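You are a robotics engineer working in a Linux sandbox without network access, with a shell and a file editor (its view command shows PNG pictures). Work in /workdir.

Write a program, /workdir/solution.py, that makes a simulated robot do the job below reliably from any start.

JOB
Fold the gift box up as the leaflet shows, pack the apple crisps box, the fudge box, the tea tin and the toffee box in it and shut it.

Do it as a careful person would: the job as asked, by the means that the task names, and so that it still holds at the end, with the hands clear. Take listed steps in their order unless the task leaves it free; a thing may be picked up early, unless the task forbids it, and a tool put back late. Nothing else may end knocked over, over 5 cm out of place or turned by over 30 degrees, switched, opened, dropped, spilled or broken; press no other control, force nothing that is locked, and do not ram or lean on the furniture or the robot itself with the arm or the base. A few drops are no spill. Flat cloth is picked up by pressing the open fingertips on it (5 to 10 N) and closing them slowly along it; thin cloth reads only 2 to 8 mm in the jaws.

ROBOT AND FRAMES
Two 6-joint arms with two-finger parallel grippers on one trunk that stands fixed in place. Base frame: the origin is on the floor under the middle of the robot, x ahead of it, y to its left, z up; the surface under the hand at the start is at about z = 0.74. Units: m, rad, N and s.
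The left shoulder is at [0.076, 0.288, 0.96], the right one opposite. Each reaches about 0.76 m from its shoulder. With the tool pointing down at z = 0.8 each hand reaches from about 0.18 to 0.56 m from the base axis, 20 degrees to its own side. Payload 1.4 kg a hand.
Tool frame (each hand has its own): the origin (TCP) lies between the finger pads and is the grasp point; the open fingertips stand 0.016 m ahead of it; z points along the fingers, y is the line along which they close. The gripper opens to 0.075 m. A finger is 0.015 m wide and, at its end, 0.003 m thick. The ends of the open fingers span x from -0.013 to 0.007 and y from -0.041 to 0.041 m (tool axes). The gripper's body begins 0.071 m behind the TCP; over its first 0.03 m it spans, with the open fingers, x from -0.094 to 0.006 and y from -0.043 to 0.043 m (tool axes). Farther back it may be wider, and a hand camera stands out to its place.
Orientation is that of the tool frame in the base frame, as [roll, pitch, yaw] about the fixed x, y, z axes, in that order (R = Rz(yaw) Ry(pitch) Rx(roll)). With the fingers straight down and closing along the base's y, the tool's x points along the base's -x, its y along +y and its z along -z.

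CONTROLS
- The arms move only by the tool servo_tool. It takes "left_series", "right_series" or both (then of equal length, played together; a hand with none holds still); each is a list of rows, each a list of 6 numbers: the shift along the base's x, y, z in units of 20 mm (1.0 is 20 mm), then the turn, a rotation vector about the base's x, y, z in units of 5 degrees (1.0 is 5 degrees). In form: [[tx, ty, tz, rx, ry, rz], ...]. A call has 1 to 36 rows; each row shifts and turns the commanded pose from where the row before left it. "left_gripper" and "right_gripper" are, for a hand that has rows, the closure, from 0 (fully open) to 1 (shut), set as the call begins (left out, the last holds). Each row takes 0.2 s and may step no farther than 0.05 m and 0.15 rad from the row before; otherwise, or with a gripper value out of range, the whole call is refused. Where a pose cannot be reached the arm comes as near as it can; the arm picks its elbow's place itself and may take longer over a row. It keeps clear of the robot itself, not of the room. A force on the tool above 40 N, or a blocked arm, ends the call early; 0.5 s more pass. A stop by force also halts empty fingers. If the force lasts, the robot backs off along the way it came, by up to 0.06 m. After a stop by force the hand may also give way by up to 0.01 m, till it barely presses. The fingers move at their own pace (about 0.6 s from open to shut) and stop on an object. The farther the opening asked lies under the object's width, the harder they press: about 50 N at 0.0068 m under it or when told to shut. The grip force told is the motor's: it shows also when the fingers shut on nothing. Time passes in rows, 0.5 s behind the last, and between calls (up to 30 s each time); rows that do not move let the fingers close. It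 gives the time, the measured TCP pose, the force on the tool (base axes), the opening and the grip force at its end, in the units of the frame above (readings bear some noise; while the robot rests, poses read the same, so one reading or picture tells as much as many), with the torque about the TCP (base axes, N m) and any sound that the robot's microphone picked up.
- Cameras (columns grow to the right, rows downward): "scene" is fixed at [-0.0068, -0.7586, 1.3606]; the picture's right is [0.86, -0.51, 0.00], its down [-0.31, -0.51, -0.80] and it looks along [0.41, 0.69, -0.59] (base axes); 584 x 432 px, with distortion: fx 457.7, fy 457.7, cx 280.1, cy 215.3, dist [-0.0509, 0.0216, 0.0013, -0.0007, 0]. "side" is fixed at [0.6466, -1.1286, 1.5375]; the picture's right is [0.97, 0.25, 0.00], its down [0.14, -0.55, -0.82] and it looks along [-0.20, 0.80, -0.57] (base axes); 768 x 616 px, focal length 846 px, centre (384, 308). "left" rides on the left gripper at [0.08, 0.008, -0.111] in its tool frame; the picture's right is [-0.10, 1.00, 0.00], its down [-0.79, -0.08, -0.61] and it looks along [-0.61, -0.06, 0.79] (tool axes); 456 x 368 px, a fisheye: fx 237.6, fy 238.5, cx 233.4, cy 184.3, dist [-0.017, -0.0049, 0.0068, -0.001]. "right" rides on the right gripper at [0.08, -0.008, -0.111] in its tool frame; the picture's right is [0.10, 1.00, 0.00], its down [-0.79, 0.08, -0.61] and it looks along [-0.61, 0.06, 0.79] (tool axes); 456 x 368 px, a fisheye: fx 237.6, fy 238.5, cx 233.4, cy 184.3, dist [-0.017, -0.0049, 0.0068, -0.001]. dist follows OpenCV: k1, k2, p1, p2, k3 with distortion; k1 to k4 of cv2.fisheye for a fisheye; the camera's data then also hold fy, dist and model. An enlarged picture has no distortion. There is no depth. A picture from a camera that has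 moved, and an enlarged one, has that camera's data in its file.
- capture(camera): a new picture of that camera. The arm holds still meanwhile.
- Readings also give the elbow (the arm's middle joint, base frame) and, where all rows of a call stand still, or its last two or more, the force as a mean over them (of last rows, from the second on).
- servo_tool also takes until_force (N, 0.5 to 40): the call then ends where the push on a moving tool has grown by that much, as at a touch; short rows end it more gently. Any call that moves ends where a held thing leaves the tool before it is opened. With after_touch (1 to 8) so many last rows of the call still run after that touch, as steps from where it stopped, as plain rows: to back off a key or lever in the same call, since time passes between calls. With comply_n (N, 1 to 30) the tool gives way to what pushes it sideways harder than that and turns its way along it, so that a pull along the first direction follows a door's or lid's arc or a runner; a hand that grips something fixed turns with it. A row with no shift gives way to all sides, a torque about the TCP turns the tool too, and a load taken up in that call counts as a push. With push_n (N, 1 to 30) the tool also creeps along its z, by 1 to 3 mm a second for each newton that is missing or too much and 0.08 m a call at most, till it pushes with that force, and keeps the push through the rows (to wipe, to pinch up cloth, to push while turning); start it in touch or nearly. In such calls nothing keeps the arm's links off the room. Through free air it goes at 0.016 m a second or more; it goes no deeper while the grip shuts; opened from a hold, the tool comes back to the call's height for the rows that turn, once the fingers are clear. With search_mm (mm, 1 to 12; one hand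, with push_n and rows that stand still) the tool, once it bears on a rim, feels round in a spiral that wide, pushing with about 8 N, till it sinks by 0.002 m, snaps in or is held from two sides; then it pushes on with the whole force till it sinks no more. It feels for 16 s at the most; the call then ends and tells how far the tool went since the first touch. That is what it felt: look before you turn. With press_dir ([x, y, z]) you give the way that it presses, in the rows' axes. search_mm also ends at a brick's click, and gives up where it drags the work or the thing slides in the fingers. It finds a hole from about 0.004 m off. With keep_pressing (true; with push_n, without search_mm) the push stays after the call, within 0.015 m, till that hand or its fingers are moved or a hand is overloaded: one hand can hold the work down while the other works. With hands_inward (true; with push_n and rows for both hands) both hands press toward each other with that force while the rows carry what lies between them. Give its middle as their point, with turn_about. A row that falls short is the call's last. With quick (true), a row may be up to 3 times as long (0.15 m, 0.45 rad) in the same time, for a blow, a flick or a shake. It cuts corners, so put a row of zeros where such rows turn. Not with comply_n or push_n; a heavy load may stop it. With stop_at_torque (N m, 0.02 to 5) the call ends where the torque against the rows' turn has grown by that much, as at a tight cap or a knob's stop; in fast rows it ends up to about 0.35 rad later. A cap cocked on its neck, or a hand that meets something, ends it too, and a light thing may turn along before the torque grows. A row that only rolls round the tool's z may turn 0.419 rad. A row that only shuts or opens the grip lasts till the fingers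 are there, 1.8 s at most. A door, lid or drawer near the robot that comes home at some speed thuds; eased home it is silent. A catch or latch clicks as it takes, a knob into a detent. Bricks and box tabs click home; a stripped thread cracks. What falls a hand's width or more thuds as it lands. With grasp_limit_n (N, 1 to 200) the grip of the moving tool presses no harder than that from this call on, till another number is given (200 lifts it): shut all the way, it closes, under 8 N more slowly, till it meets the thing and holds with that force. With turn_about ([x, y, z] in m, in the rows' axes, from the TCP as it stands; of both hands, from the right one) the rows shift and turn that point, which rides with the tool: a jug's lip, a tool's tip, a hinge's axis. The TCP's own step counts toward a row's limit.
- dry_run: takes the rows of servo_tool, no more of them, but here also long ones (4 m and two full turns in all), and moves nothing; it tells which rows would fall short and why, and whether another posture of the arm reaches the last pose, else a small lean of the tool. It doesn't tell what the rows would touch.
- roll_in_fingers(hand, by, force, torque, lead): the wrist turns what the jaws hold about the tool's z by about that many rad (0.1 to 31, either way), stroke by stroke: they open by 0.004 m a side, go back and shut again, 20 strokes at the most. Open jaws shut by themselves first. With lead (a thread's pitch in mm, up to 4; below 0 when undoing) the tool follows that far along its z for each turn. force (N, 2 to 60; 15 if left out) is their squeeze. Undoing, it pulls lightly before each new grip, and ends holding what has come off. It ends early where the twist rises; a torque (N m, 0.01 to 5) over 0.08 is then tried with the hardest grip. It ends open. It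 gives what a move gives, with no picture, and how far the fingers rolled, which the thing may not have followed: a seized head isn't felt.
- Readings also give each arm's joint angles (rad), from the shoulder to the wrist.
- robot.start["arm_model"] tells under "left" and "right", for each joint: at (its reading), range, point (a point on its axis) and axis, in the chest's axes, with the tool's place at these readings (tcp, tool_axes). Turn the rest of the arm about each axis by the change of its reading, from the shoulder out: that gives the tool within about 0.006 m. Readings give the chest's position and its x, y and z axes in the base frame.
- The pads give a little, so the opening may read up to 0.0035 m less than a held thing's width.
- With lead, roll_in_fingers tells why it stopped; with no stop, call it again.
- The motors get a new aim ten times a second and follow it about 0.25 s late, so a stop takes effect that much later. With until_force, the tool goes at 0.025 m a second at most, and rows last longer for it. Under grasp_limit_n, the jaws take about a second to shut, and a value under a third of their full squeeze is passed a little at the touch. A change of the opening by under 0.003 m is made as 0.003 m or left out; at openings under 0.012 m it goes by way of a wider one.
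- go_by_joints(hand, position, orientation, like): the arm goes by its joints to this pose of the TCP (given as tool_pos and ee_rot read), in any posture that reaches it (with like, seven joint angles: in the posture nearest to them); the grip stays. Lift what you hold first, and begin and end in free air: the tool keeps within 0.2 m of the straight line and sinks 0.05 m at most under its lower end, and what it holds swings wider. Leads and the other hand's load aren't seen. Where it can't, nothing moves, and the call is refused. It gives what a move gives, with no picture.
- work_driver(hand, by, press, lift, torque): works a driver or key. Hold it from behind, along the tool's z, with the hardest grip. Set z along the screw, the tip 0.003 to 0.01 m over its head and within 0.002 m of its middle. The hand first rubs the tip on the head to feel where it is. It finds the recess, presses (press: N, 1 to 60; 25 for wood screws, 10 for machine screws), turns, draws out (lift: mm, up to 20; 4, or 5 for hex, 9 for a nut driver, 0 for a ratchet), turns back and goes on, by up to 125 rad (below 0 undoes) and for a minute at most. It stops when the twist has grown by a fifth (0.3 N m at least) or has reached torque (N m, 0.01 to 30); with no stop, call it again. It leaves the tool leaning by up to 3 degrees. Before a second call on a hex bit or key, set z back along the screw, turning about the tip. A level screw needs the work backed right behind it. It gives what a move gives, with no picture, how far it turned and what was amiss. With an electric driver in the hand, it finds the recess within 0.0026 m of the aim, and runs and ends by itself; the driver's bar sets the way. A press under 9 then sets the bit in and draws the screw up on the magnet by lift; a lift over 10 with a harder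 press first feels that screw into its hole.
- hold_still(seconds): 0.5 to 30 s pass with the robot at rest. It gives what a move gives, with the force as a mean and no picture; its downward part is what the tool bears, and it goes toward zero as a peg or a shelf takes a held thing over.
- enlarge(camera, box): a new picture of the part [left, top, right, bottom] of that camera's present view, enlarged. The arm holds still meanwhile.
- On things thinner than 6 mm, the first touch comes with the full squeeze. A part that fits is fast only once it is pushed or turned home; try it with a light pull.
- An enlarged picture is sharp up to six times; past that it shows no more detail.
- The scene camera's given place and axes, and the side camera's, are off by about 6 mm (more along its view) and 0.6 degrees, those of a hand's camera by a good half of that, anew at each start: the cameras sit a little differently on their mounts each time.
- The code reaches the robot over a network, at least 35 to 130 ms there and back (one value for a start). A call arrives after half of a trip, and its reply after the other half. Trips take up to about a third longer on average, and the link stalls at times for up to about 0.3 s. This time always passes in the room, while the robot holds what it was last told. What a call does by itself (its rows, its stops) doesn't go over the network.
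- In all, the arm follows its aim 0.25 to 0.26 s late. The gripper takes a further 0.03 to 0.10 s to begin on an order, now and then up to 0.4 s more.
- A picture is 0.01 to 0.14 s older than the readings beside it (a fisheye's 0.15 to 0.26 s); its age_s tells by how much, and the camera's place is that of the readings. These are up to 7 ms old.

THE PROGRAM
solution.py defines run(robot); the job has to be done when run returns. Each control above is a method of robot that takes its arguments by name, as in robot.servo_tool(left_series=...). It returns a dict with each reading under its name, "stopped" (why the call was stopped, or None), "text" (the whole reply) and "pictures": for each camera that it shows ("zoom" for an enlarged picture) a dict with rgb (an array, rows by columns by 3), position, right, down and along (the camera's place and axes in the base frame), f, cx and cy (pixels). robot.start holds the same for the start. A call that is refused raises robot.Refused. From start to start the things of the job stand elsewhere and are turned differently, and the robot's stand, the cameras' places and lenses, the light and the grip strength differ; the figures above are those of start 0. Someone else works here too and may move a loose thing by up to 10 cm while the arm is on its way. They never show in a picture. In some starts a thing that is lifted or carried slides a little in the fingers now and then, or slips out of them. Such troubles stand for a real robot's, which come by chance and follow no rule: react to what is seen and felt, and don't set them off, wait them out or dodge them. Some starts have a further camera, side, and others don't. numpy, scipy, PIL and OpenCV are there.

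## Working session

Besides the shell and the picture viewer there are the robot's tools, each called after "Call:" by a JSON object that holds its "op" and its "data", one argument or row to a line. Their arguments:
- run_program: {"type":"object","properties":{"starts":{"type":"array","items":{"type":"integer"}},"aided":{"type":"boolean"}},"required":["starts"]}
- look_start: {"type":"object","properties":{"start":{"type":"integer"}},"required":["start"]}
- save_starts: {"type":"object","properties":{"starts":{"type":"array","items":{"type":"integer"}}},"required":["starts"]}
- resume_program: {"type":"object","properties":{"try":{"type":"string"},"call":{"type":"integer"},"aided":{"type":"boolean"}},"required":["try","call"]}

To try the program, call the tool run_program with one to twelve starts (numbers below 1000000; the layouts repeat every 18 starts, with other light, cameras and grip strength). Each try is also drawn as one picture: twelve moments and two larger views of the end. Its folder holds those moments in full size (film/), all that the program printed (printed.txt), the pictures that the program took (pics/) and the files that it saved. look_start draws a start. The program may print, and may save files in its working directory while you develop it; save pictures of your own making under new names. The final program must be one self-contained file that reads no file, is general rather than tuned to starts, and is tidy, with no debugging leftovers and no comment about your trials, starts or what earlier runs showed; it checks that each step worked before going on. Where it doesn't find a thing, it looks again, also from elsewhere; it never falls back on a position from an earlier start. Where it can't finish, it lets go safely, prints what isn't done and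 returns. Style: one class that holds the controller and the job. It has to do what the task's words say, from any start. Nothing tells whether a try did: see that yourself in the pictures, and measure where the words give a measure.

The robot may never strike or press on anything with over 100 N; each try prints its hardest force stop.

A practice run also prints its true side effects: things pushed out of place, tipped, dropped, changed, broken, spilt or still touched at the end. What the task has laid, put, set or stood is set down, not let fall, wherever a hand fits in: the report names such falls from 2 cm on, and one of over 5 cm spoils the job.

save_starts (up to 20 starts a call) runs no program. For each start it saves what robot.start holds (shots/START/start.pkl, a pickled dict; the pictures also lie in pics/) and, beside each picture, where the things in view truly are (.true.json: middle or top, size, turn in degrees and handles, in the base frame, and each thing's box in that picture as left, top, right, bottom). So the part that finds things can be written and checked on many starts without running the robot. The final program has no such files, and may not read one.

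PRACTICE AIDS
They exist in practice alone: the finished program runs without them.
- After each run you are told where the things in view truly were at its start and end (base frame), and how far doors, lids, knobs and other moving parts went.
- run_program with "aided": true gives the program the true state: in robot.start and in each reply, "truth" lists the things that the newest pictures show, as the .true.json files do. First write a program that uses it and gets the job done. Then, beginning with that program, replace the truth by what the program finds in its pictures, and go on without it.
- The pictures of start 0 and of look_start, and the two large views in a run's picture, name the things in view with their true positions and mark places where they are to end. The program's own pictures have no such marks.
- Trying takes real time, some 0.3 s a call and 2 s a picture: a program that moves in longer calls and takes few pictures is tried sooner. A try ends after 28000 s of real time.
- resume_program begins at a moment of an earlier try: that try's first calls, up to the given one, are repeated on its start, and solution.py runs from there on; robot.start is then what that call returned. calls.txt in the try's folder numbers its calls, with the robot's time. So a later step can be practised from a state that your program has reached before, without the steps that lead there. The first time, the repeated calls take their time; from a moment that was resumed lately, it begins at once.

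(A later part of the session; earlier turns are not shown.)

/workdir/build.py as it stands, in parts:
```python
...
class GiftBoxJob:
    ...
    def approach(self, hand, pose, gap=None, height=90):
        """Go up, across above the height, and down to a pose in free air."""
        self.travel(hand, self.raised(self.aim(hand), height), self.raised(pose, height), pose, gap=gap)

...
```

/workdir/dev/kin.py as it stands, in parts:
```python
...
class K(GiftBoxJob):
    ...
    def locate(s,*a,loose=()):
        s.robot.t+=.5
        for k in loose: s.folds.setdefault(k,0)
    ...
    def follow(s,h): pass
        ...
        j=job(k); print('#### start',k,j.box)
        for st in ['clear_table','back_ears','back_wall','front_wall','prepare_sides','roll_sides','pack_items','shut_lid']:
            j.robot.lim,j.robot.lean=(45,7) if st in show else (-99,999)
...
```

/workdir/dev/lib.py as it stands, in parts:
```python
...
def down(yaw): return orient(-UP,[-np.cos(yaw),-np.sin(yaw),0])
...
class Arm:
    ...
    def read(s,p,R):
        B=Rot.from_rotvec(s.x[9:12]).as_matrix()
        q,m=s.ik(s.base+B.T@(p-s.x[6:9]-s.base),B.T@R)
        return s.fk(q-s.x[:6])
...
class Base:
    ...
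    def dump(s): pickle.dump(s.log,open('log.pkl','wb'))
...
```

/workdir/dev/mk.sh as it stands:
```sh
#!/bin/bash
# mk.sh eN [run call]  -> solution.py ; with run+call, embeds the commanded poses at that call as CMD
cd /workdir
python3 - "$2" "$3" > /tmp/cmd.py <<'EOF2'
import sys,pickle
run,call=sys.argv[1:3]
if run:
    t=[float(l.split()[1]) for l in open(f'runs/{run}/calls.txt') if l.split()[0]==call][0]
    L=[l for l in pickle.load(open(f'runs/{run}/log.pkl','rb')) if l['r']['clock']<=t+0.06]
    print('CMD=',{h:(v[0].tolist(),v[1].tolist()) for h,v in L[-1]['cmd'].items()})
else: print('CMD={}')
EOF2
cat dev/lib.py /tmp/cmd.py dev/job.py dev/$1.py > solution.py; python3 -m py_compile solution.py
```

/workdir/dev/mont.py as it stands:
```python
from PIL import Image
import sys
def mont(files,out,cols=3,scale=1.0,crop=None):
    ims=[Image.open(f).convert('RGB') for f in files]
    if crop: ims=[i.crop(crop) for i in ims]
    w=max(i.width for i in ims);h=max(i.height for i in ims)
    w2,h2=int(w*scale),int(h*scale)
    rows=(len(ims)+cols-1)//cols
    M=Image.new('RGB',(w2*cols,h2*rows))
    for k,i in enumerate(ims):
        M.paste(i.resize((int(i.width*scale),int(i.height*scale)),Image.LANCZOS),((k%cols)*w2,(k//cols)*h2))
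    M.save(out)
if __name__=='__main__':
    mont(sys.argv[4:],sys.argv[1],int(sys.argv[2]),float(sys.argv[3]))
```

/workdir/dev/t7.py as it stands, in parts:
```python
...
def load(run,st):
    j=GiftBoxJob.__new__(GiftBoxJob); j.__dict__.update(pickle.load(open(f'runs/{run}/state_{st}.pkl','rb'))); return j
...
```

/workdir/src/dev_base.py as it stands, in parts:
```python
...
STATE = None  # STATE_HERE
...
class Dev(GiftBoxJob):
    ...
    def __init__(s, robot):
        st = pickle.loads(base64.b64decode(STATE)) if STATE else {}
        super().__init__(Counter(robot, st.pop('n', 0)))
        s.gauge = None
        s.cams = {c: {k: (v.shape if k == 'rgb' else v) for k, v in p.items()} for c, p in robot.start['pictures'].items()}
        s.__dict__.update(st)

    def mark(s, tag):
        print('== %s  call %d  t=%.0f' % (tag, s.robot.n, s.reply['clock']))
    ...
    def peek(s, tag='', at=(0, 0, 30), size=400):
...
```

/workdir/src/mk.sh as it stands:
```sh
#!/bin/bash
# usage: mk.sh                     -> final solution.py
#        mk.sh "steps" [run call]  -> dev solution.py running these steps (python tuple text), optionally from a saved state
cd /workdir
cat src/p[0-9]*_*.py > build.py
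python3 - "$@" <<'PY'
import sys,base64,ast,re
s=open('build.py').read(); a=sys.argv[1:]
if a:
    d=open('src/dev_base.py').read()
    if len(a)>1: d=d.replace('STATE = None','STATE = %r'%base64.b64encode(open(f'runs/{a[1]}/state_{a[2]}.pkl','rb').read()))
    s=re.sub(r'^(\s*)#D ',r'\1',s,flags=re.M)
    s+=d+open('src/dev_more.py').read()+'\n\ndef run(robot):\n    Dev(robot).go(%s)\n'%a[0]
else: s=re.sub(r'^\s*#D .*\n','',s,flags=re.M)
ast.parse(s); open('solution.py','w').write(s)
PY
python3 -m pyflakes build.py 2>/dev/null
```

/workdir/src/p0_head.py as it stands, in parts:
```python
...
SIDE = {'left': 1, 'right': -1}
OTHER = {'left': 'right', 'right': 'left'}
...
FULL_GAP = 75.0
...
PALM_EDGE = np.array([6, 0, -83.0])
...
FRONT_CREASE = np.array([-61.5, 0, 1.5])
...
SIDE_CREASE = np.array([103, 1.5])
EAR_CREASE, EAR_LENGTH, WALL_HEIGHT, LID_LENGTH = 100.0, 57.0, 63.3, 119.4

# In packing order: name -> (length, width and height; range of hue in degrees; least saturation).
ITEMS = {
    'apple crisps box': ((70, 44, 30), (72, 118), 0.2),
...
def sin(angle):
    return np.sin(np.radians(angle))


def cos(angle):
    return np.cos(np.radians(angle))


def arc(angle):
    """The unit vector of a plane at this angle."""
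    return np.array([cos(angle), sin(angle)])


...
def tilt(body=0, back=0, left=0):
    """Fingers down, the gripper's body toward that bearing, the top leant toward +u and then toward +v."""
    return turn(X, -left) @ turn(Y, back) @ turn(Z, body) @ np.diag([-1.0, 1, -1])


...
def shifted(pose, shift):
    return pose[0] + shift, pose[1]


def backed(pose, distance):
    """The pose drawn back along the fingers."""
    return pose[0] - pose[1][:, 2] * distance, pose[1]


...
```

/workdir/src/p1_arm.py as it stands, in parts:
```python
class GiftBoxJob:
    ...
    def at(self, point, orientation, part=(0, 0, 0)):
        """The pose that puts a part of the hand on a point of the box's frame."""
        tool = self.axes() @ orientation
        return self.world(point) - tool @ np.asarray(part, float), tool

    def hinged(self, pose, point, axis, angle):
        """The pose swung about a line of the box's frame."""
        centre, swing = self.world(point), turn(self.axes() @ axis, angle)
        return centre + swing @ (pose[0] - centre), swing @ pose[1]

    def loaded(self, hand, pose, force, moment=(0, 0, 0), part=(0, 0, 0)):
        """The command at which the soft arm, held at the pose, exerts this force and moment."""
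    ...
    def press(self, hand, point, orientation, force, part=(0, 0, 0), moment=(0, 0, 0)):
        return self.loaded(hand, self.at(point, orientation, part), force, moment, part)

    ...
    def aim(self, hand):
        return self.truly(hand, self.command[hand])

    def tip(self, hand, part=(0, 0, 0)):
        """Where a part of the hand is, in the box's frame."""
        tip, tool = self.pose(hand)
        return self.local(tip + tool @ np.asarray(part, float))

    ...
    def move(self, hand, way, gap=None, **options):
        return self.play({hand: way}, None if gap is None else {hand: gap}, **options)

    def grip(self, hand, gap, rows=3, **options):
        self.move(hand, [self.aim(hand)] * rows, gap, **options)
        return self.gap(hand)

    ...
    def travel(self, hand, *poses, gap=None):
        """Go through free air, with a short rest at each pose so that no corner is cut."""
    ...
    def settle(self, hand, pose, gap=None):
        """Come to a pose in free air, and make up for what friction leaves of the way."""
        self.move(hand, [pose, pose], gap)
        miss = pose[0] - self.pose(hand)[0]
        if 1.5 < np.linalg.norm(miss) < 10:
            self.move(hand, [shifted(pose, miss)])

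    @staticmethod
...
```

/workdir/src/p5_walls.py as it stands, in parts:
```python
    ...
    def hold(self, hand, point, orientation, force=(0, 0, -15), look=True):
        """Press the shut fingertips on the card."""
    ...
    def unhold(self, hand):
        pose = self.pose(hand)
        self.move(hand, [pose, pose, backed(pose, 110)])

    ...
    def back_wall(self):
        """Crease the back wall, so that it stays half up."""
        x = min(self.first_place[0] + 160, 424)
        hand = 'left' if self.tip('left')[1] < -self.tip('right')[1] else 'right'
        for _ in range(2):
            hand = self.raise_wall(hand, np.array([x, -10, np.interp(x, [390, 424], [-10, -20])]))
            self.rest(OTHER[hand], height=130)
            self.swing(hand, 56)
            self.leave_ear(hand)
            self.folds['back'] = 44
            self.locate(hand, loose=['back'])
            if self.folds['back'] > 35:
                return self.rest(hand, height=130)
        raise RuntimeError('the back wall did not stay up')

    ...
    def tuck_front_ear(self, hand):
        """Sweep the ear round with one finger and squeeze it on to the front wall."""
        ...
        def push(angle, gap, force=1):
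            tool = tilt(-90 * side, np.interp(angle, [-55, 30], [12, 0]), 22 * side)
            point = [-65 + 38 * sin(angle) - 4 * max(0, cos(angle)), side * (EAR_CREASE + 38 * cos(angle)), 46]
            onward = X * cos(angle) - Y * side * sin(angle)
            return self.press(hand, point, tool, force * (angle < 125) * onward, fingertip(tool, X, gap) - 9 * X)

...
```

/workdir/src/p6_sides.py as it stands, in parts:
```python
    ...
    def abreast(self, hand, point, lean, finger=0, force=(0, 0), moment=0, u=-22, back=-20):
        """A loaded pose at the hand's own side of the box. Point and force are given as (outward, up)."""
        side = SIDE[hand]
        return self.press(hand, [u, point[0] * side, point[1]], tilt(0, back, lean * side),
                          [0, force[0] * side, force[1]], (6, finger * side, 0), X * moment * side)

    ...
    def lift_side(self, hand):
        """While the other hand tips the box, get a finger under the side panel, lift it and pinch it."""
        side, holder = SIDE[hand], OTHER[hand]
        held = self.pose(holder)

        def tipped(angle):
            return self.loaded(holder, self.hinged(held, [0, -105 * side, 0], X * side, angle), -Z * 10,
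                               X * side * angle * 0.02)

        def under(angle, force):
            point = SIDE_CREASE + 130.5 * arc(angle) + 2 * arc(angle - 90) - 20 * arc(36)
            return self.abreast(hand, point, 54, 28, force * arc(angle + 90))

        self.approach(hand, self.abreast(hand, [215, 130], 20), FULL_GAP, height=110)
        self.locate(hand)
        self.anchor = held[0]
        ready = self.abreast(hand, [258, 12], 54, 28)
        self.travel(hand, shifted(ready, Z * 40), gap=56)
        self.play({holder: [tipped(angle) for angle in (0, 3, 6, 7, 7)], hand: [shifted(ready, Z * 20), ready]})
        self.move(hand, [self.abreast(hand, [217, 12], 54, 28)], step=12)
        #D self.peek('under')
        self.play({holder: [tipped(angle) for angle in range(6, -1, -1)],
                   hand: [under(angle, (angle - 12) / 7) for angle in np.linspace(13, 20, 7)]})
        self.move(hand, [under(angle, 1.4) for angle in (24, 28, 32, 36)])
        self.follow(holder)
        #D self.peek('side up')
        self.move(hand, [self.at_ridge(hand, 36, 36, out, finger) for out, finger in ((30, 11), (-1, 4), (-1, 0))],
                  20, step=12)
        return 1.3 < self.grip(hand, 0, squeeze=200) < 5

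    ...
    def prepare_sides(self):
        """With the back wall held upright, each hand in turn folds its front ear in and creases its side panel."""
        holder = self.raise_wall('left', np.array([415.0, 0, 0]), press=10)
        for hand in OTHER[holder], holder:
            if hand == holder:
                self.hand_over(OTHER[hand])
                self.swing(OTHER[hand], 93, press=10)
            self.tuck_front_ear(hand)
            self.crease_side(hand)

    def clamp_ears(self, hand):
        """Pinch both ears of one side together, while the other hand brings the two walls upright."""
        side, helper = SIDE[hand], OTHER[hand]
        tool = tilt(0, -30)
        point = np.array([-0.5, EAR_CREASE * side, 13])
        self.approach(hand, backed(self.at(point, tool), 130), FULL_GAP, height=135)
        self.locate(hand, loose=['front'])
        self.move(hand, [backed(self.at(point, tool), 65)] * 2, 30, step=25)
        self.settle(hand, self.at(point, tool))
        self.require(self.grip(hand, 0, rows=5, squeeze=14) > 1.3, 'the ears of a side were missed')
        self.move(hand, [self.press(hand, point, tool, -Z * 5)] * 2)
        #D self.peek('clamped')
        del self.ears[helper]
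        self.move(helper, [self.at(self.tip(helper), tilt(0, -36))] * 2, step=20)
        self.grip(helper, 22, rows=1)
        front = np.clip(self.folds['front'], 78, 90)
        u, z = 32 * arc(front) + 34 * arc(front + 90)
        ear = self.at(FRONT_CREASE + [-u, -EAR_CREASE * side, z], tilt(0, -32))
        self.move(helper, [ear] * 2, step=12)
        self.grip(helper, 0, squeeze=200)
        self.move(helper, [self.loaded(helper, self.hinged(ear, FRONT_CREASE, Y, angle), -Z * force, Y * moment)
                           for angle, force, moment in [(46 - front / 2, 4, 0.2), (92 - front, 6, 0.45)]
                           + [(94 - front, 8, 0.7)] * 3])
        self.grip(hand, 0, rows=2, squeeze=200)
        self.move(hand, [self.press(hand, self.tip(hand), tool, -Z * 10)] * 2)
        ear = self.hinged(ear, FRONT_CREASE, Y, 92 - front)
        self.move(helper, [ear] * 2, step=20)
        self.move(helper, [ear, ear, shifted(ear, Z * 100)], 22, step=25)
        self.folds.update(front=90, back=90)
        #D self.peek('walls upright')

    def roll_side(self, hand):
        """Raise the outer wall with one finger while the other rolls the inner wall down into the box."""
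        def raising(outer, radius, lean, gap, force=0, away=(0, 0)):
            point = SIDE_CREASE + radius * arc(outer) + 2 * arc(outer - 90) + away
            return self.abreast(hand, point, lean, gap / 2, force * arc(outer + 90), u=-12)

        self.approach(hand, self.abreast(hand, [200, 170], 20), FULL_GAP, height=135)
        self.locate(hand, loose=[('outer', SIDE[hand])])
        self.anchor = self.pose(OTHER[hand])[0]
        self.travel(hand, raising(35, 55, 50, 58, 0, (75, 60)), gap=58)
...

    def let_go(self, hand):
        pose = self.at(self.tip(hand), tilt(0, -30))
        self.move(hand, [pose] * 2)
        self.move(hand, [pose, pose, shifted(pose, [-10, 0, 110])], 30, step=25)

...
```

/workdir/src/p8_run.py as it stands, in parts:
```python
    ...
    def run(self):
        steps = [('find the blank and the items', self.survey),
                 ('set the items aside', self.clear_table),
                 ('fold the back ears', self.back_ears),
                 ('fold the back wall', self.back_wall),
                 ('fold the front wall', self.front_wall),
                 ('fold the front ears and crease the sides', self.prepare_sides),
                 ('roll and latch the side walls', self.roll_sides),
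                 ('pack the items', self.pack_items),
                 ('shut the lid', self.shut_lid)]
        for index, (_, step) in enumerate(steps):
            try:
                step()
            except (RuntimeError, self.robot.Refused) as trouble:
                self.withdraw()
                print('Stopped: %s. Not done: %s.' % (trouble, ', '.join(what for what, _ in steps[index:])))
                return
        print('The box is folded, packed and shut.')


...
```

```bash
cd /workdir; python3 - <<'E'
import re
def sub(f,a,b):
    s=open(f).read(); assert s.count(a)==1,(f,a,s.count(a)); open(f,'w').write(s.replace(a,b))
f='src/p1_arm.py'
sub(f,'''        miss = pose[0] - self.pose(hand)[0]
        if 1.5 < np.linalg.norm(miss) < 10:
            self.move(hand, [shifted(pose, miss)])
''','''        for _ in range(2):
            miss = pose[0] - self.pose(hand)[0]
            if 1.5 < np.linalg.norm(miss) < 12:
                self.move(hand, [shifted(self.aim(hand), miss)])
''')
f='src/p5_walls.py'
sub(f,'''            point = [-65 + 38 * sin(angle) - 4 * max(0, cos(angle)), side * (EAR_CREASE + 38 * cos(angle)), 46]
''','''            v, u = np.interp(angle, [90, 150], [43, 37]) * arc(angle)
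            point = [u - 65 - 4 * max(0, cos(angle)), side * (EAR_CREASE + v), 43]
''')
s=open(f).read().rstrip('\n')+'''

    def front_ears(self):
        """Each hand folds its own front ear in, while the other holds the floor down."""
        for hand in 'right', 'left':
            side = SIDE[OTHER[hand]]
            self.hold(OTHER[hand], [0, 50 * side, 4], tilt(0, -20, 14 * side), (0, 0, -22), look=False)
            self.tuck_front_ear(hand)
            self.unhold(OTHER[hand])
'''
open(f,'w').write(s)
f='src/p6_sides.py'
sub(f,'X * side * angle * 0.02)','X * side * np.interp(angle, [0, 4, 7], [-0.8, 0, 0.14]))')
sub(f,'[tipped(angle) for angle in (0, 3, 6, 7, 7)]','[tipped(angle) for angle in (2, 4, 6, 7, 7)]')
sub(f,'each hand in turn folds its front ear in and creases its side panel','each hand in turn creases its side panel')
sub(f,'''            self.tuck_front_ear(hand)
''','')
s=open(f).read()
a=s.index('    def clamp_ears'); b=s.index('    def let_go')
s=s[:a]+'''    def clamp_ears(self, hand):
        """Pinch both ears of one side together, while the other hand brings the two walls upright."""
        side, helper = SIDE[hand], OTHER[hand]
        tool = tilt(0, -30)
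        point = np.array([2, EAR_CREASE * side, 23])
        self.approach(hand, backed(self.at(point, tool), 120), FULL_GAP, height=135)
        self.locate(hand)
        self.move(hand, [backed(self.at(point, tool), 55)] * 2, 26, step=25)
        self.settle(hand, self.at(point, tool))
        self.grip(hand, 0, rows=5, squeeze=14)
        self.move(hand, [self.loaded(hand, self.aim(hand), -Z * 5)] * 2)
        #D self.peek('clamped')
        del self.ears[helper]
        self.move(helper, [self.at(self.tip(helper), tilt(0, -36))] * 2, step=20)
        self.grip(helper, 22, rows=1)
        ear = self.at([-26, -EAR_CREASE * side, 37], tilt(0, -34))
        self.move(helper, [ear] * 2, step=12)
        self.grip(helper, 0, squeeze=200)
        self.move(helper, [self.loaded(helper, self.hinged(ear, FRONT_CREASE, Y, angle), -Z * force, Y * moment)
                           for angle, force, moment in [(4, 5, 0.1), (8, 10, 0.25)] + [(10, 15, 0.4)] * 3])
        self.grip(hand, 0, rows=2, squeeze=200)
        self.move(hand, [self.press(hand, self.tip(hand), tool, -Z * 10, moment=X * side * -0.5)] * 2)
        ear = self.hinged(ear, FRONT_CREASE, Y, 9)
        self.move(helper, [ear] * 2, step=20)
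        self.move(helper, [ear, ear, shifted(ear, Z * 100)], 22, step=25)
        self.folds.update(front=90, back=90)
        #D self.peek('walls upright')

    def view_side(self, hand, *loose):
        self.approach(hand, self.abreast(hand, [200, 170], 20), FULL_GAP, height=135)
        self.locate(hand, loose=loose)

    def roll_side(self, hand):
        """Raise the outer wall with one finger while the other rolls the inner wall down into the box."""
        def raising(outer, radius, lean, gap, force=0, away=(0, 0)):
            point = SIDE_CREASE + radius * arc(outer) + 2 * arc(outer - 90) + away
            return self.abreast(hand, point, lean, gap / 2, force * arc(outer + 90), **LATCHING)

        self.view_side(hand, ('outer', SIDE[hand]))
        self.anchor = self.pose(OTHER[hand])[0]
        low = np.clip(self.folds['outer', SIDE[hand]] - 3, 15, 35)
        self.travel(hand, raising(low, 55, 50, 58, 0, (75, 60)), gap=58)
        self.move(hand, [raising(low, 55, 50, 58, 0, (70, 0))] * 2, step=25)
        self.move(hand, [raising(low, 55, 50, 58, 1), raising(45, 55, 50, 58, 2)], step=12)
        #D self.peek('funnel')
        for outer, radius, lean, gap in ((60, 55, 42, 50), (75, 54, 35, 45), (90, 50, 32, 42)):
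            self.move(hand, [raising(outer, radius, lean, gap, 3)] * 2, gap, step=12)
        self.follow(OTHER[hand])
        #D self.peek('outer up')
        for inner, radius, lean, force in ((110, 28, 30, 4), (130, 35, 22, 3.5), (150, 40, 10, 3), (162, 41, 2, 1)):
            point = [96.2, 64.8] + radius * arc(90 + inner) + 2.5 * arc(inner)
            gap = (104.5 - point[0]) / cos(lean)
            self.move(hand, [self.abreast(hand, point, lean, -gap / 2, (0, -force), **LATCHING)] * 2, gap)
        self.follow(OTHER[hand])
        #D self.peek('rolled')

    def latch_side(self, hand):
        """Squeeze the rolled wall, press its ridge down with the palm and ease the grip till the tabs click."""
        point, tool = np.array([LATCHING['u'], 99.7 * SIDE[hand], 25]), tilt(0, LATCHING['back'])
        palm = point + tool @ PALM_EDGE
        self.move(hand, [self.at(point - Y * SIDE[hand] * 3, tool)] + [self.at(point, tool)] * 4, 8.4, squeeze=30)
        heard = self.heard
        #D self.peek('squeezed')
        for force, height in ((7, 69), (11, 68), (14, 67), (17, 66)):
            pose = self.press(hand, [*palm[:2], height], tilt(0, LATCHING['back'] - 0.6 * max(0, force - 10)),
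                              [1, 0, -force], PALM_EDGE)
            for gap, rows in ((None, 3), (13, 2), (8.4, 5)):
                if 'click' not in heard:
                    self.move(hand, [pose] * rows, gap, squeeze=6)
                    heard += self.heard
            #D self.peek('pressed %s' % heard.count('click'))
        self.move(hand, [self.at(point, tool)] * 3)
        self.grip(hand, 30, rows=2, squeeze=200)
        #D self.peek('latched %s' % heard.count('click'))
        return 'click' in heard

    def close_side(self, hand):
        side = SIDE[hand]
        for _ in range(3):
            self.roll_side(hand)
            if self.latch_side(hand):
                self.folds.update({('outer', side): 90, ('ridge', side): 82, ('inner', side): 98})
                return
            self.move(hand, [shifted(self.aim(hand), [-20, 0, 110])], FULL_GAP, step=20)
        raise RuntimeError('the tabs of a side wall did not click')

'''+s[b:]
open(f,'w').write(s)
sub('src/p0_head.py','EAR_CREASE, EAR_LENGTH, WALL_HEIGHT, LID_LENGTH = 100.0, 57.0, 63.3, 119.4\n','EAR_CREASE, EAR_LENGTH, WALL_HEIGHT, LID_LENGTH = 100.0, 57.0, 63.3, 119.4\n# Where along a side wall, and at what lean, the palm meets the ridge while the fingers hold the wall.\nLATCHING = {\'u\': 30, \'back\': -47}\n')
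sub('src/p8_run.py',"('fold the front ears and crease the sides', self.prepare_sides),","('fold the front ears', self.front_ears),\n                 ('crease the side walls', self.prepare_sides),")
sub('dev/kin.py',"'front_wall','prepare_sides'","'front_wall','front_ears','prepare_sides'")
E
cat ALL; sed -i "s/'front_wall',/'front_wall','front_ears',/" ALL; bash src/mk.sh; python3 dev/kin.py 3,16 front_ears,prepare_sides,roll_sides | cut -c1-170
```

```text
'survey','clear_table','back_ears','back_wall','front_wall','prepare_sides','roll_sides','pack_items','shut_lid'
#### start 3 [ 404. -202.   30.]
== front_ears 150 t=348 [425. -10. -20.]
  lid (-3, 'left', 'J5', 13) prepare_sides:1158 crease_side:1138
  lid (-3, 'left', 'J5', 0) prepare_sides:1158 crease_side:1141
  lid (-2, 'left', 'J5', 4) prepare_sides:1158 crease_side:1145
  lid (-2, 'left', 'J5', 0) prepare_sides:1158 crease_side:1147
  lid (-3, 'right', 'J5', 13) prepare_sides:1158 crease_side:1138
  lid (-3, 'right', 'J5', 0) prepare_sides:1158 crease_side:1141
  lid (-2, 'right', 'J5', 4) prepare_sides:1158 crease_side:1145
  lid (-2, 'right', 'J5', 0) prepare_sides:1158 crease_side:1147
== prepare_sides 195 t=435 [415.   0.   0.]
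  lid (-2, 'right', 'J5', 2) roll_sides:1264 let_go:1248
  lid (-2, 'right', 'J5', 0) roll_sides:1264 let_go:1249
== roll_sides 246 t=507 [415.   0.   0.]
#### start 16 [248.  49.  21.]
== front_ears 143 t=333 [409. -10. -15.]
  lid (-3, 'left', 'J5', 13) prepare_sides:1158 crease_side:1138
  lid (-3, 'left', 'J5', 0) prepare_sides:1158 crease_side:1141
  lid (-2, 'left', 'J5', 4) prepare_sides:1158 crease_side:1145
  lid (-2, 'left', 'J5', 0) prepare_sides:1158 crease_side:1147
  lid (-3, 'right', 'J5', 13) prepare_sides:1158 crease_side:1138
  lid (-3, 'right', 'J5', 0) prepare_sides:1158 crease_side:1141
  lid (-2, 'right', 'J5', 4) prepare_sides:1158 crease_side:1145
  lid (-2, 'right', 'J5', 0) prepare_sides:1158 crease_side:1147
== prepare_sides 188 t=419 [415.   0.   0.]
  lid (-2, 'right', 'J5', 2) roll_sides:1264 let_go:1248
  lid (-2, 'right', 'J5', 0) roll_sides:1264 let_go:1249
== roll_sides 239 t=491 [415.   0.   0.]
```

```bash
cd /workdir; python3 - <<'E'
s=open('src/mk.sh').read()
a=s.index("    if len(a)>1:"); b=s.index("    s=re.sub(r'^(\\s*)#D '")
s=s[:a]+'''    if len(a)>1:
        import pickle
        S={[r['clock'] for n,_,r in pickle.load(open(f'runs/{run}/log.pkl','rb')) if n<=int(c) and 'clock' in r][-1]:base64.b64encode(open(f'runs/{run}/state_{c}.pkl','rb').read()) for run,c in zip(a[1::2],a[2::2])}
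        d=d.replace('STATE = None','STATE = %r'%S)
'''+s[b:]
open('src/mk.sh','w').write(s)
s=open('src/dev_base.py').read()
s=s.replace("base64.b64decode(STATE))","base64.b64decode(STATE[min(STATE, key=lambda c: abs(c - robot.start['clock']))]))")
s=s.replace("        s.__dict__.update(st)\n","        s.__dict__.update(st)\n        if st: pickle.dump(dict(st, n=s.robot.n), open('state_%d.pkl' % s.robot.n, 'wb'))\n")
open('src/dev_base.py','w').write(s)
E
bash src/mk.sh "'front_ears','prepare_sides','roll_sides'" 090_start5 274 090_start3 357 090_start12 319 090_start0 286 090_start1 349
```

```text
(no output)
```

Call:
{"op": "resume_program", "data": {
  "try": "090_start5",
  "call": 274,
  "aided": true
}}

```text
start 5: the program ran to its end; ended at 856 s after 233 calls; force stops 0; side effects: gift box right front ear is still touched; gift box right back ear is still touched; picture: runs/091_start5/film.png
truly, at the start (base frame, m): gift box middle [0.304, -0.066, 0.741], turned -119.0 degrees; apple crisps box middle [0.404, 0.214, 0.755], turned -54.0 degrees; gift box inside top [0.307, -0.068, 0.743], turned -119.0 degrees; fudge box middle [0.554, 0.044, 0.753], turned 81.0 degrees; tea tin middle [0.42, -0.559, 0.756], turned -13.0 degrees; toffee box middle [0.413, -0.341, 0.752], turned -100.0 degrees; gift box right back ear middle [0.321, -0.222, 0.741], turned to 0.0 degrees (shut 90.0, open 0.0); gift box right wall top middle [0.22, -0.214, 0.741], turned to 0.0 degrees (shut 90.0, open 0.0); gift box right inner wall middle [0.204, -0.244, 0.741], turned to 0.0 degrees (shut 90.0, open 0.0); gift box right outer wall middle [0.238, -0.184, 0.741], turned to 0.0 degrees (shut 90.0, open 0.0); gift box right lid wing middle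 [0.409, -0.258, 0.741], turned to 0.0 degrees (shut 90.0, open 0.0); gift box left front ear middle [0.286, 0.09, 0.741], turned to -0.0 degrees (shut 90.0, open 0.0); gift box front wall middle [0.223, -0.021, 0.741], turned to 0.0 degrees (shut 90.0, open 0.0); gift box left outer wall middle [0.37, 0.052, 0.741], turned to 0.0 degrees (shut 90.0, open 0.0); gift box left wall top middle [0.387, 0.082, 0.741], turned to 0.0 degrees (shut 90.0, open 0.0); gift box back wall middle [0.385, -0.112, 0.741], turned to -0.0 degrees (shut 90.0, open 0.0)
truly, at the end (base frame, m): gift box middle [0.412, -0.03, 0.741], turned -91.0 degrees; apple crisps box middle [0.301, 0.437, 0.755], turned -54.0 degrees; gift box inside top [0.416, -0.03, 0.743], turned -91.0 degrees; fudge box middle [0.409, 0.462, 0.753], turned -54.0 degrees; tea tin middle [0.42, -0.559, 0.756], turned -13.0 degrees; toffee box middle [0.299, -0.445, 0.752], turned -125.0 degrees; gift box right front ear middle [0.377, -0.128, 0.771], turned to 92.8 degrees (shut 90.0, open 0.0); gift box right outer wall middle [0.41, -0.157, 0.762], turned to 40.5 degrees (shut 90.0, open 0.0); gift box right back ear middle [0.444, -0.129, 0.771], turned to 92.7 degrees (shut 90.0, open 0.0); gift box right wall top middle [0.41, -0.182, 0.786], turned to 33.7 degrees (shut 90.0, open 0.0); gift box left lid wing middle [0.474, 0.085, 0.865], turned to -1.4 degrees (shut 90.0, open 0.0); gift box left inner wall middle [0.413, 0.082, 0.807], turned to 67.9 degrees (shut 90.0, open 0.0); gift box right inner wall middle [0.41, -0.19, 0.819], turned to 2.4 degrees (shut 90.0, open 0.0); gift box left wall top middle [0.414, 0.112, 0.795], turned to 42.4 degrees (shut 90.0, open 0.0); gift box left front ear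 middle [0.379, 0.071, 0.771], turned to 89.6 degrees (shut 90.0, open 0.0); gift box front wall middle [0.351, -0.029, 0.773], turned to 90.6 degrees (shut 90.0, open 0.0)
truly, parts that move: gift box right back ear turns from 90 (shut) to 0 (open) degrees: 0 at the start, 0 to 172 on the way, 92.7 at the end; gift box right wall top turns from 90 (shut) to 0 (open) degrees: 0 at the start, 0 to 93.2 on the way, 33.7 at the end; gift box right inner wall turns from 90 (shut) to 0 (open) degrees: 0 at the start, -0.4 to 16.1 on the way, 2.4 at the end; gift box right outer wall turns from 90 (shut) to 0 (open) degrees: 0 at the start, 0 to 86.7 on the way, 40.5 at the end; gift box right lid wing turns from 90 (shut) to 0 (open) degrees: 0 at the start, -1.4 to 0 on the way, -1.3 at the end; gift box left front ear turns from 90 (shut) to 0 (open) degrees: -0 at the start, -77 to 172 on the way, 89.6 at the end; gift box front wall turns from 90 (shut) to 0 (open) degrees: 0 at the start, 0 to 160.9 on the way, 90.6 at the end; gift box left outer wall turns from 90 (shut) to 0 (open) degrees: 0 at the start, 0 to 90.8 on the way, 89.1 at the end
 row=41 lwt=51 rbe=92 lbe=101 low=91 rwt=34 liw=50 llw=-3 lfe=100 | err 7 24 -6.6 tilt 0 gaps 7.0 2.2
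  [455] pressed 0: rfe=91 row=41 lwt=52 rbe=92 lbe=102 low=91 rwt=34 liw=50 llw=-3 lfe=101 | err 7 24 -6.6 tilt 0 gaps 6.1 2.2
  [459] pressed 0: rfe=91 row=41 lwt=53 rbe=92 lbe=102 low=91 rwt=34 liw=49 llw=-3 lfe=102 | err 7 23 -6.6 tilt 0 gaps 6.7 2.2
  [463] pressed 0: rfe=91 row=41 lwt=55 rbe=92 lbe=103 low=91 rwt=34 liw=48 llw=-3 lfe=102 | err 8 23 -6.6 tilt 0 gaps 7.7 2.2
  [466] latched 0: rfe=92 row=41 rbe=92 lwt=55 low=91 lbe=104 rwt=34 liw=48 llw=-3 lfe=104 | err 9 20 -6.6 tilt 0 gaps 29.1 2.2
  [470] fit l n 283 414 -31 -0.4 moved 1 27 -1.6 outer+1=50(1) | err -1.8 -0.8 -1.0 rfe=93 row=40 rbe=93 rwt=34 riw=2 fw=91 bw=91 liw=48
  [474] funnel: rfe=93 row=40 liw=51 lwt=42 rbe=93 lbe=95 low=58 rwt=34 riw=2 | err -2 -1 -1.0 tilt 0 gaps 57.9 2.2
  [478] outer up: rfe=93 row=40 lwt=38 rbe=93 liw=51 lbe=95 low=90 rwt=34 llw=-2 riw=2 | err -2 0 -1.0 tilt 0 gaps 42.2 2.2
  [483] rolled: lbe=90 liw=103 low=89 rfe=93 row=40 rbe=93 lwt=60 lfe=90 rwt=34 riw=2 | err -3 -0 0.0 tilt 0 gaps 23.0 2.2
  !! call 484 servo_tool stopped in row 5 (left hand): the held thing left the tool; the commanded pose is now the measured one []
  [486] squeezed: lbe=90 low=90 liw=117 rfe=93 row=40 rbe=93 lwt=63 lfe=90 rwt=34 riw=2 | err -2 1 0.0 tilt 0 gaps 8.6 2.2
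  [490] pressed 0: lbe=90 low=90 liw=111 rfe=93 row=40 rbe=93 lwt=69 lfe=90 rwt=34 riw=2 | err -2 1 0.0 tilt 0 gaps 9.0 2.2
  [494] pressed 0: lbe=90 low=90 liw=107 rfe=93 row=40 rbe=93 lwt=70 lfe=90 rwt=34 riw=2 | err -2 1 0.0 tilt 0 gaps 12.5 2.2
  [498] pressed 0: lbe=90 low=90 liw=107 rfe=93 row=40 rbe=93 lwt=70 lfe=90 rwt=34 riw=2 | err -1 2 -1.0 tilt 0 gaps 12.2 2.2
  [502] pressed 0: lbe=90 low=90 liw=107 rfe=93 row=40 rbe=93 lwt=70 lfe=90 rwt=34 riw=2 | err -1 2 -1.0 tilt 0 gaps 12.2 2.2
  [505] latched 0: lbe=90 low=89 liw=96 rfe=93 row=40 rbe=93 lwt=68 lfe=90 rwt=34 riw=2 | err -1 2 -1.0 tilt 0 gaps 29.8 2.2
Traceback (most recent call last):
  File "solution.py", line 1590, in go
    getattr(s, name)(*args)
    ~~~~~~~~~~~~~~~~^^^^^^^
  File "solution.py", line 1256, in roll_sides
    self.close_side(first)
    ~~~~~~~~~~~~~~~^^^^^^^
  File "solution.py", line 1244, in close_side
    raise RuntimeError('the tabs of a side wall did not click')
RuntimeError: the tabs of a side wall did not click

  [507] failed: rfe=93 row=40 rbe=93 rwt=34 liw=68 riw=2 lwt=42 lfe=90 fw=91 | err -1 2 -1.0 tilt 0 gaps 74.9 2.2
```

```bash
cd /workdir; nproc; cut -c1-175 runs/091_start5/printed.txt | sed 's/rbe=9[0-3] //; s/riw=2 //; s/rwt=34 //' | head -58
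```

```text
2
  [279] fit r n 146 415 -10 -19.3 moved -1 3 -0.1  | err 1.8 -2.2 -0.1 fw=87 lbe=88 bw=43 lfe=-38 rfe=-38 rbe=92
  [284] tucked: rfe=172 fw=90 lbe=88 bw=43 lfe=-38 | err 2 -2 -0.1 tilt 0 gaps 0.0 4.8
  [291] fit l n 105 414 -6 -18.7 moved -1 3 0.6  | err 3.6 -5.3 -0.7 rfe=91 fw=82 bw=43 lfe=-38 lbe=88
  [296] tucked: lfe=172 rfe=91 fw=89 bw=43 lbe=88 | err 4 -5 -0.7 tilt 0 gaps 4.8 0.0
== front_ears  call 298  t=570
  [301] fit l n 160 424 -12 -19.3 moved 10 -5 -0.6 back=44(0) | err -6.1 -0.9 -0.1 rfe=83 fw=79 lbe=88 lfe=91
  [308] stroke: lbe=86 lfe=91 rfe=83 fw=79 bw=82 | err 14 -11 3.6 tilt 0 gaps 1.9 0.0
  [311] fit r n 291 430 -10 4.4 moved 15 -10 4.4 back=81(0) | err -1.0 -0.4 -0.8 lbe=86 lfe=91 rfe=83 bw=81
  [321] stroke: rfe=83 lfe=91 bw=92 fw=79 | err 6 -7 -0.4 tilt 2 gaps 25.9 2.2
  [324] fit l n 250 420 -3 0.5 moved 5 -3 0.5  | err 0.3 -4.5 -0.9 rfe=83 bw=92 fw=79
  [328] under: rfe=83 row=8 bw=92 | err -6 -6 0.1 tilt 8 gaps 56.0 2.2
  [331] side up: rbe=89 liw=9 rfe=83 lwt=10 low=25 bw=92 lfe=91 | err -1 -0 -0.9 tilt 1 gaps 56.0 2.2
  [335] kinked: lwt=112 rbe=89 rfe=83 lfe=91 lbe=88 | err -2 -1 0.1 tilt 0 gaps 2.2 2.2
  [337] raised: lwt=8 low=86 lfe=91 rfe=83 lbe=90 llw=-3 | err -3 -2 0.1 tilt 0 gaps 2.2 2.2
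  [340] side free: rfe=83 lwt=41 bw=92 | err -3 -1 0.1 tilt 0 gaps 37.1 2.2
  [343] fit l n 230 414 -10 1.4 moved -1 1 0.9 back=91(0) | err -1.8 -1.4 -0.8 rfe=83 lfe=91 lwt=41 bw=92
  [355] fit r n 244 414 -12 1.2 moved -0 -1 -0.2  | err 0.4 -0.1 -0.6 lbe=90 low=42 lwt=41 lfe=91 bw=92 fw=79 lid=-5
  [359] under: lbe=90 low=42 lwt=41 lfe=91 bw=92 | err 0 1 -0.6 tilt 6 gaps 2.2 56.0
  [362] side up: lbe=89 low=42 riw=7 lwt=41 lfe=91 rwt=8 row=27 rfe=83 | err 1 -3 -0.6 tilt 0 gaps 2.2 56.0
  [366] kinked: lbe=89 rwt=93 riw=16 low=42 row=4 lwt=41 lfe=91 rfe=83 rbe=89 | err 1 -3 -0.6 tilt 0 gaps 2.2 2.6
  [368] raised: lbe=90 rwt=6 low=42 rfe=89 lwt=41 row=87 lfe=91 | err 1 -2 -0.6 tilt 0 gaps 2.2 2.2
  [371] side free: lbe=90 low=42 lwt=41 lfe=91 bw=92 | err 2 -2 -0.6 tilt 0 gaps 2.2 37.1
== prepare_sides  call 371  t=683
  [374] fit r n 197 414 -11 1.1 moved 2 -3 -0.0  | err -0.1 0.7 -0.5 lbe=90 low=42 lwt=41 lfe=91 rfe=89 bw=92 rwt=34
  [381] clamped: lbe=90 row=42 rfe=89 rbe=89 low=42 lwt=41 lfe=91 | err -0 1 -0.5 tilt 0 gaps 2.2 2.6
  [391] walls upright: row=41 rfe=90 lwt=41 lfe=91 | err -5 -1 0.5 tilt 1 gaps 22.1 2.2
  [394] fit l n 262 411 -15 2.3 moved -3 -4 1.2 outer+1=38(0) | err -2.0 2.8 -0.7 row=41 rfe=91 fw=91 bw=92
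  [398] funnel: row=41 rfe=91 lwt=56 liw=2 lbe=91 llw=-2 low=73 | err -2 3 -0.7 tilt 1 gaps 57.9 2.2
  [402] outer up: row=41 rfe=90 lwt=68 liw=7 lbe=91 llw=-4 low=81 | err 2 2 -2.7 tilt 1 gaps 42.6 2.2
  [407] rolled: row=41 rfe=89 rbe=89 lwt=82 liw=16 lbe=91 low=82 | err 7 2 -5.7 tilt 0 gaps 23.7 2.2
  [409] squeezed: row=41 rfe=89 rbe=89 liw=13 lwt=83 lbe=91 low=82 | err 7 2 -5.7 tilt 0 gaps 9.0 2.2
  [413] pressed 0: row=41 rfe=89 rbe=89 liw=18 lwt=81 lbe=91 low=82 | err 7 2 -5.7 tilt 0 gaps 9.0 2.2
  [417] pressed 0: row=41 rfe=90 liw=93 lbe=90 low=88 lwt=57 lfe=89 bw=91 | err 2 3 -2.7 tilt 0 gaps 9.0 2.2
  [421] pressed 0: row=41 rfe=90 liw=90 lbe=90 low=88 lwt=61 lfe=89 bw=91 | err 1 4 -2.7 tilt 0 gaps 7.7 2.2
  [425] pressed 0: row=41 rfe=89 liw=89 lbe=90 low=88 lwt=64 lfe=89 bw=91 | err -0 7 -2.7 tilt 0 gaps 7.0 2.2
  [428] latched 0: row=41 rfe=88 rbe=88 liw=85 lbe=90 low=88 lwt=65 bw=91 lfe=89 | err -2 17 -2.7 tilt 2 gaps 29.4 2.2
  [432] fit l n 206 411 -23 1.2 moved -0 -2 -1.1 outer+1=29(1) | err -5.9 33.1 0.4 row=41 rfe=88 rbe=88 liw=52 lwt=42 fw=90
  [436] funnel: row=41 rfe=88 lbe=90 rbe=89 low=90 lwt=40 lfe=90 liw=52 | err 1 26 -1.6 tilt 7 gaps 57.6 2.2
  [440] outer up: rfe=91 row=41 lbe=90 low=90 lwt=40 liw=52 lfe=90 | err 2 26 -3.6 tilt 4 gaps 40.6 2.2
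  [445] rolled: rfe=92 row=41 lwt=45 lbe=100 low=91 liw=52 llw=-2 lfe=100 | err 7 25 -5.6 tilt 0 gaps 22.7 2.2
  [447] squeezed: rfe=91 row=41 lwt=49 lbe=101 low=91 liw=52 llw=-2 lfe=100 | err 7 25 -5.6 tilt 0 gaps 8.6 2.2
  [451] pressed 0: rfe=91 row=41 lwt=51 lbe=101 low=91 liw=50 llw=-3 lfe=100 | err 7 24 -6.6 tilt 0 gaps 7.0 2.2
  [455] pressed 0: rfe=91 row=41 lwt=52 lbe=102 low=91 liw=50 llw=-3 lfe=101 | err 7 24 -6.6 tilt 0 gaps 6.1 2.2
  [459] pressed 0: rfe=91 row=41 lwt=53 lbe=102 low=91 liw=49 llw=-3 lfe=102 | err 7 23 -6.6 tilt 0 gaps 6.7 2.2
  [463] pressed 0: rfe=91 row=41 lwt=55 lbe=103 low=91 liw=48 llw=-3 lfe=102 | err 8 23 -6.6 tilt 0 gaps 7.7 2.2
  [466] latched 0: rfe=92 row=41 lwt=55 low=91 lbe=104 liw=48 llw=-3 lfe=104 | err 9 20 -6.6 tilt 0 gaps 29.1 2.2
  [470] fit l n 283 414 -31 -0.4 moved 1 27 -1.6 outer+1=50(1) | err -1.8 -0.8 -1.0 rfe=93 row=40 fw=91 bw=91 liw=48
  [474] funnel: rfe=93 row=40 liw=51 lwt=42 lbe=95 low=58 | err -2 -1 -1.0 tilt 0 gaps 57.9 2.2
  [478] outer up: rfe=93 row=40 lwt=38 liw=51 lbe=95 low=90 llw=-2 | err -2 0 -1.0 tilt 0 gaps 42.2 2.2
  [483] rolled: lbe=90 liw=103 low=89 rfe=93 row=40 lwt=60 lfe=90 | err -3 -0 0.0 tilt 0 gaps 23.0 2.2
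  !! call 484 servo_tool stopped in row 5 (left hand): the held thing left the tool; the commanded pose is now the measured one []
  [486] squeezed: lbe=90 low=90 liw=117 rfe=93 row=40 lwt=63 lfe=90 | err -2 1 0.0 tilt 0 gaps 8.6 2.2
  [490] pressed 0: lbe=90 low=90 liw=111 rfe=93 row=40 lwt=69 lfe=90 | err -2 1 0.0 tilt 0 gaps 9.0 2.2
  [494] pressed 0: lbe=90 low=90 liw=107 rfe=93 row=40 lwt=70 lfe=90 | err -2 1 0.0 tilt 0 gaps 12.5 2.2
  [498] pressed 0: lbe=90 low=90 liw=107 rfe=93 row=40 lwt=70 lfe=90 | err -1 2 -1.0 tilt 0 gaps 12.2 2.2
  [502] pressed 0: lbe=90 low=90 liw=107 rfe=93 row=40 lwt=70 lfe=90 | err -1 2 -1.0 tilt 0 gaps 12.2 2.2
  [505] latched 0: lbe=90 low=89 liw=96 rfe=93 row=40 lwt=68 lfe=90 | err -1 2 -1.0 tilt 0 gaps 29.8 2.2
Traceback (most recent call last):
```

```bash
cd /workdir; python3 dev/rd3.py 091_start5 395 417 left | cut -c1-130; python3 dev/rd3.py 091_start5 478 503 left | cut -c1-130; python3 dev/mont.py /tmp/m.jpg 3 0.65 runs/091_start5/peek_{398,402,407,409,483,494}.jpg
```

```text
395 l tip [ 34.  205.4 119.8] palm [-31.1 244.9 153.4] lean -47 50 F [-1.  0.  1.] gap 57.9 0N 
396 l tip [ 33.2 201.1  59.6] palm [-31.8 240.6  93.3] lean -47 50 F [-0.  0.  1.] gap 57.9 0N 
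397 l tip [ 41.  118.7  79.8] palm [-25.  159.9 109.3] lean -48 54 F [-1.  0. -0.] gap 57.9 0N 
399 l tip [ 41.9 105.1  85.2] palm [-24.4 142.  119.4] lean -49 47 F [-2.  3.  1.] gap 49.9 0N 
400 l tip [ 36.8 101.1  83.3] palm [-31.1 128.9 122.5] lean -51 36 F [-0.  5.  1.] gap 45.1 1N 
401 l tip [41.9 96.6 80.8] palm [-27.3 118.7 121.6] lean -52 29 F [-1.  7.  2.] gap 42.6 2N 
403 l tip [45.  96.3 69.4] palm [-24.8 115.8 110.3] lean -53 26 F [-2.  4.  7.] gap 42.2 2N 
404 l tip [47.7 93.6 64.3] palm [-22.4 106.9 107.2] lean -53 18 F [-3.  6. 11.] gap 39.4 1N 
405 l tip [ 44.6 100.1  67.5] palm [-26.4  98.7 110.9] lean -55 0 F [-4.  6. 12.] gap 31.4 5N 
406 l tip [47.2 99.9 71.2] palm [-23.6  91.1 114. ] lean -54 -9 F [-3.  4. 11.] gap 23.7 2N 
408 l tip [48.3 81.7 73. ] palm [-23.7  76.6 114.4] lean -56 -5 F [-2.  2. 10.] gap 9.0 0N 
410 l tip [49.3 77.1 69.4] palm [-23.3  73.2 109.9] lean -57 -4 F [-5.  1. 17.] gap 9.0 0N 
411 l tip [49.2 76.3 69.3] palm [-23.4  72.6 109.8] lean -57 -3 F [-5.  0. 17.] gap 12.8 0N 
412 l tip [49.3 74.5 69.1] palm [-23.3  71.  109.6] lean -57 -3 F [-6.  1. 16.] gap 9.0 0N 
414 l tip [35.7 73.9 40.5] palm [-34.2  72.5  85.6] lean -53 -1 F [ 3. -2.  8.] gap 9.0 0N 
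415 l tip [39.  69.8 34.6] palm [-29.7  72.8  81.5] lean -52 4 F [ 2. -2.  7.] gap 12.5 0N 
416 l tip [35.6 70.8 29.9] palm [-32.2  73.9  78. ] lean -50 4 F [ 0. -3.  6.] gap 9.0 0N 
479 l tip [29.1 93.7 43.5] palm [-34.6 117.3  91.6] lean -46 26 F [-2.  2.  5.] gap 42.2 1N 
480 l tip [28.7 91.9 35.3] palm [-35.1 109.2  85.9] lean -46 19 F [-1.  1.  4.] gap 38.4 1N 
481 l tip [31.3 92.5 29.2] palm [-32.1 101.2  82.4] lean -46 9 F [-1.  1.  2.] gap 32.0 1N 
482 l tip [32.  96.1 27.2] palm [-31.5  97.2  81.1] lean -46 1 F [ 0.  1. -0.] gap 23.0 2N 
484 l tip [ 33.2 102.8  26.9] palm [-31.3 101.7  79.5] lean -47 -1 F [-0.  0.  0.] gap 8.6 24N 
485 l tip [ 31.6 101.7  26. ] palm [-32.9 100.7  78.6] lean -47 -1 F [-1.  3.  4.] gap 8.6 23N 
487 l tip [ 31.  102.2  23.4] palm [-34.  101.   75.4] lean -47 -1 F [-4.  2. 12.] gap 8.6 24N 
488 l tip [ 28.8 101.3  18.5] palm [-35.4 100.9  71.5] lean -46 -0 F [-2.  1.  8.] gap 13.8 1N 
489 l tip [ 29.  102.8  18.2] palm [-35.2 101.9  71.1] lean -46 -1 F [-3.  3. 12.] gap 9.0 28N 
491 l tip [ 27.6 101.6  17.3] palm [-36.6 100.9  70.3] lean -46 -1 F [-2.  3. 16.] gap 8.6 28N 
492 l tip [ 28.2 100.4  17.4] palm [-36.2 100.1  70.2] lean -47 -0 F [-3.  2. 15.] gap 12.8 1N 
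493 l tip [ 28.2 100.7  17.4] palm [-36.2 100.2  70.2] lean -47 -1 F [-4.  2. 15.] gap 12.5 4N 
495 l tip [ 28.7 100.3  18.1] palm [-36.9 100.   69.3] lean -48 -0 F [-3.  2. 20.] gap 12.5 3N 
496 l tip [ 27.9 100.8  19.3] palm [-38.7  98.8  69.2] lean -49 -2 F [-3.  2. 20.] gap 14.1 1N 
497 l tip [ 28.8 101.6  19.2] palm [-37.7  99.7  69.1] lean -49 -2 F [-4.  3. 19.] gap 12.2 8N 
499 l tip [ 27.9 100.3  19.3] palm [-39.2  98.9  68.5] lean -50 -2 F [-3.  3. 23.] gap 12.2 6N 
500 l tip [ 27.9 100.3  19.3] palm [-39.3  98.9  68.4] lean -50 -2 F [-5.  3. 25.] gap 12.2 6N 
501 l tip [ 28.  100.3  19.3] palm [-39.2  98.9  68.4] lean -50 -2 F [-3.  3. 24.] gap 12.2 6N 
503 l tip [ 30.7 102.8  24. ] palm [-34.6  99.9  75.6] lean -48 -3 F [-1.  2.  3.] gap 8.6 50N 
```

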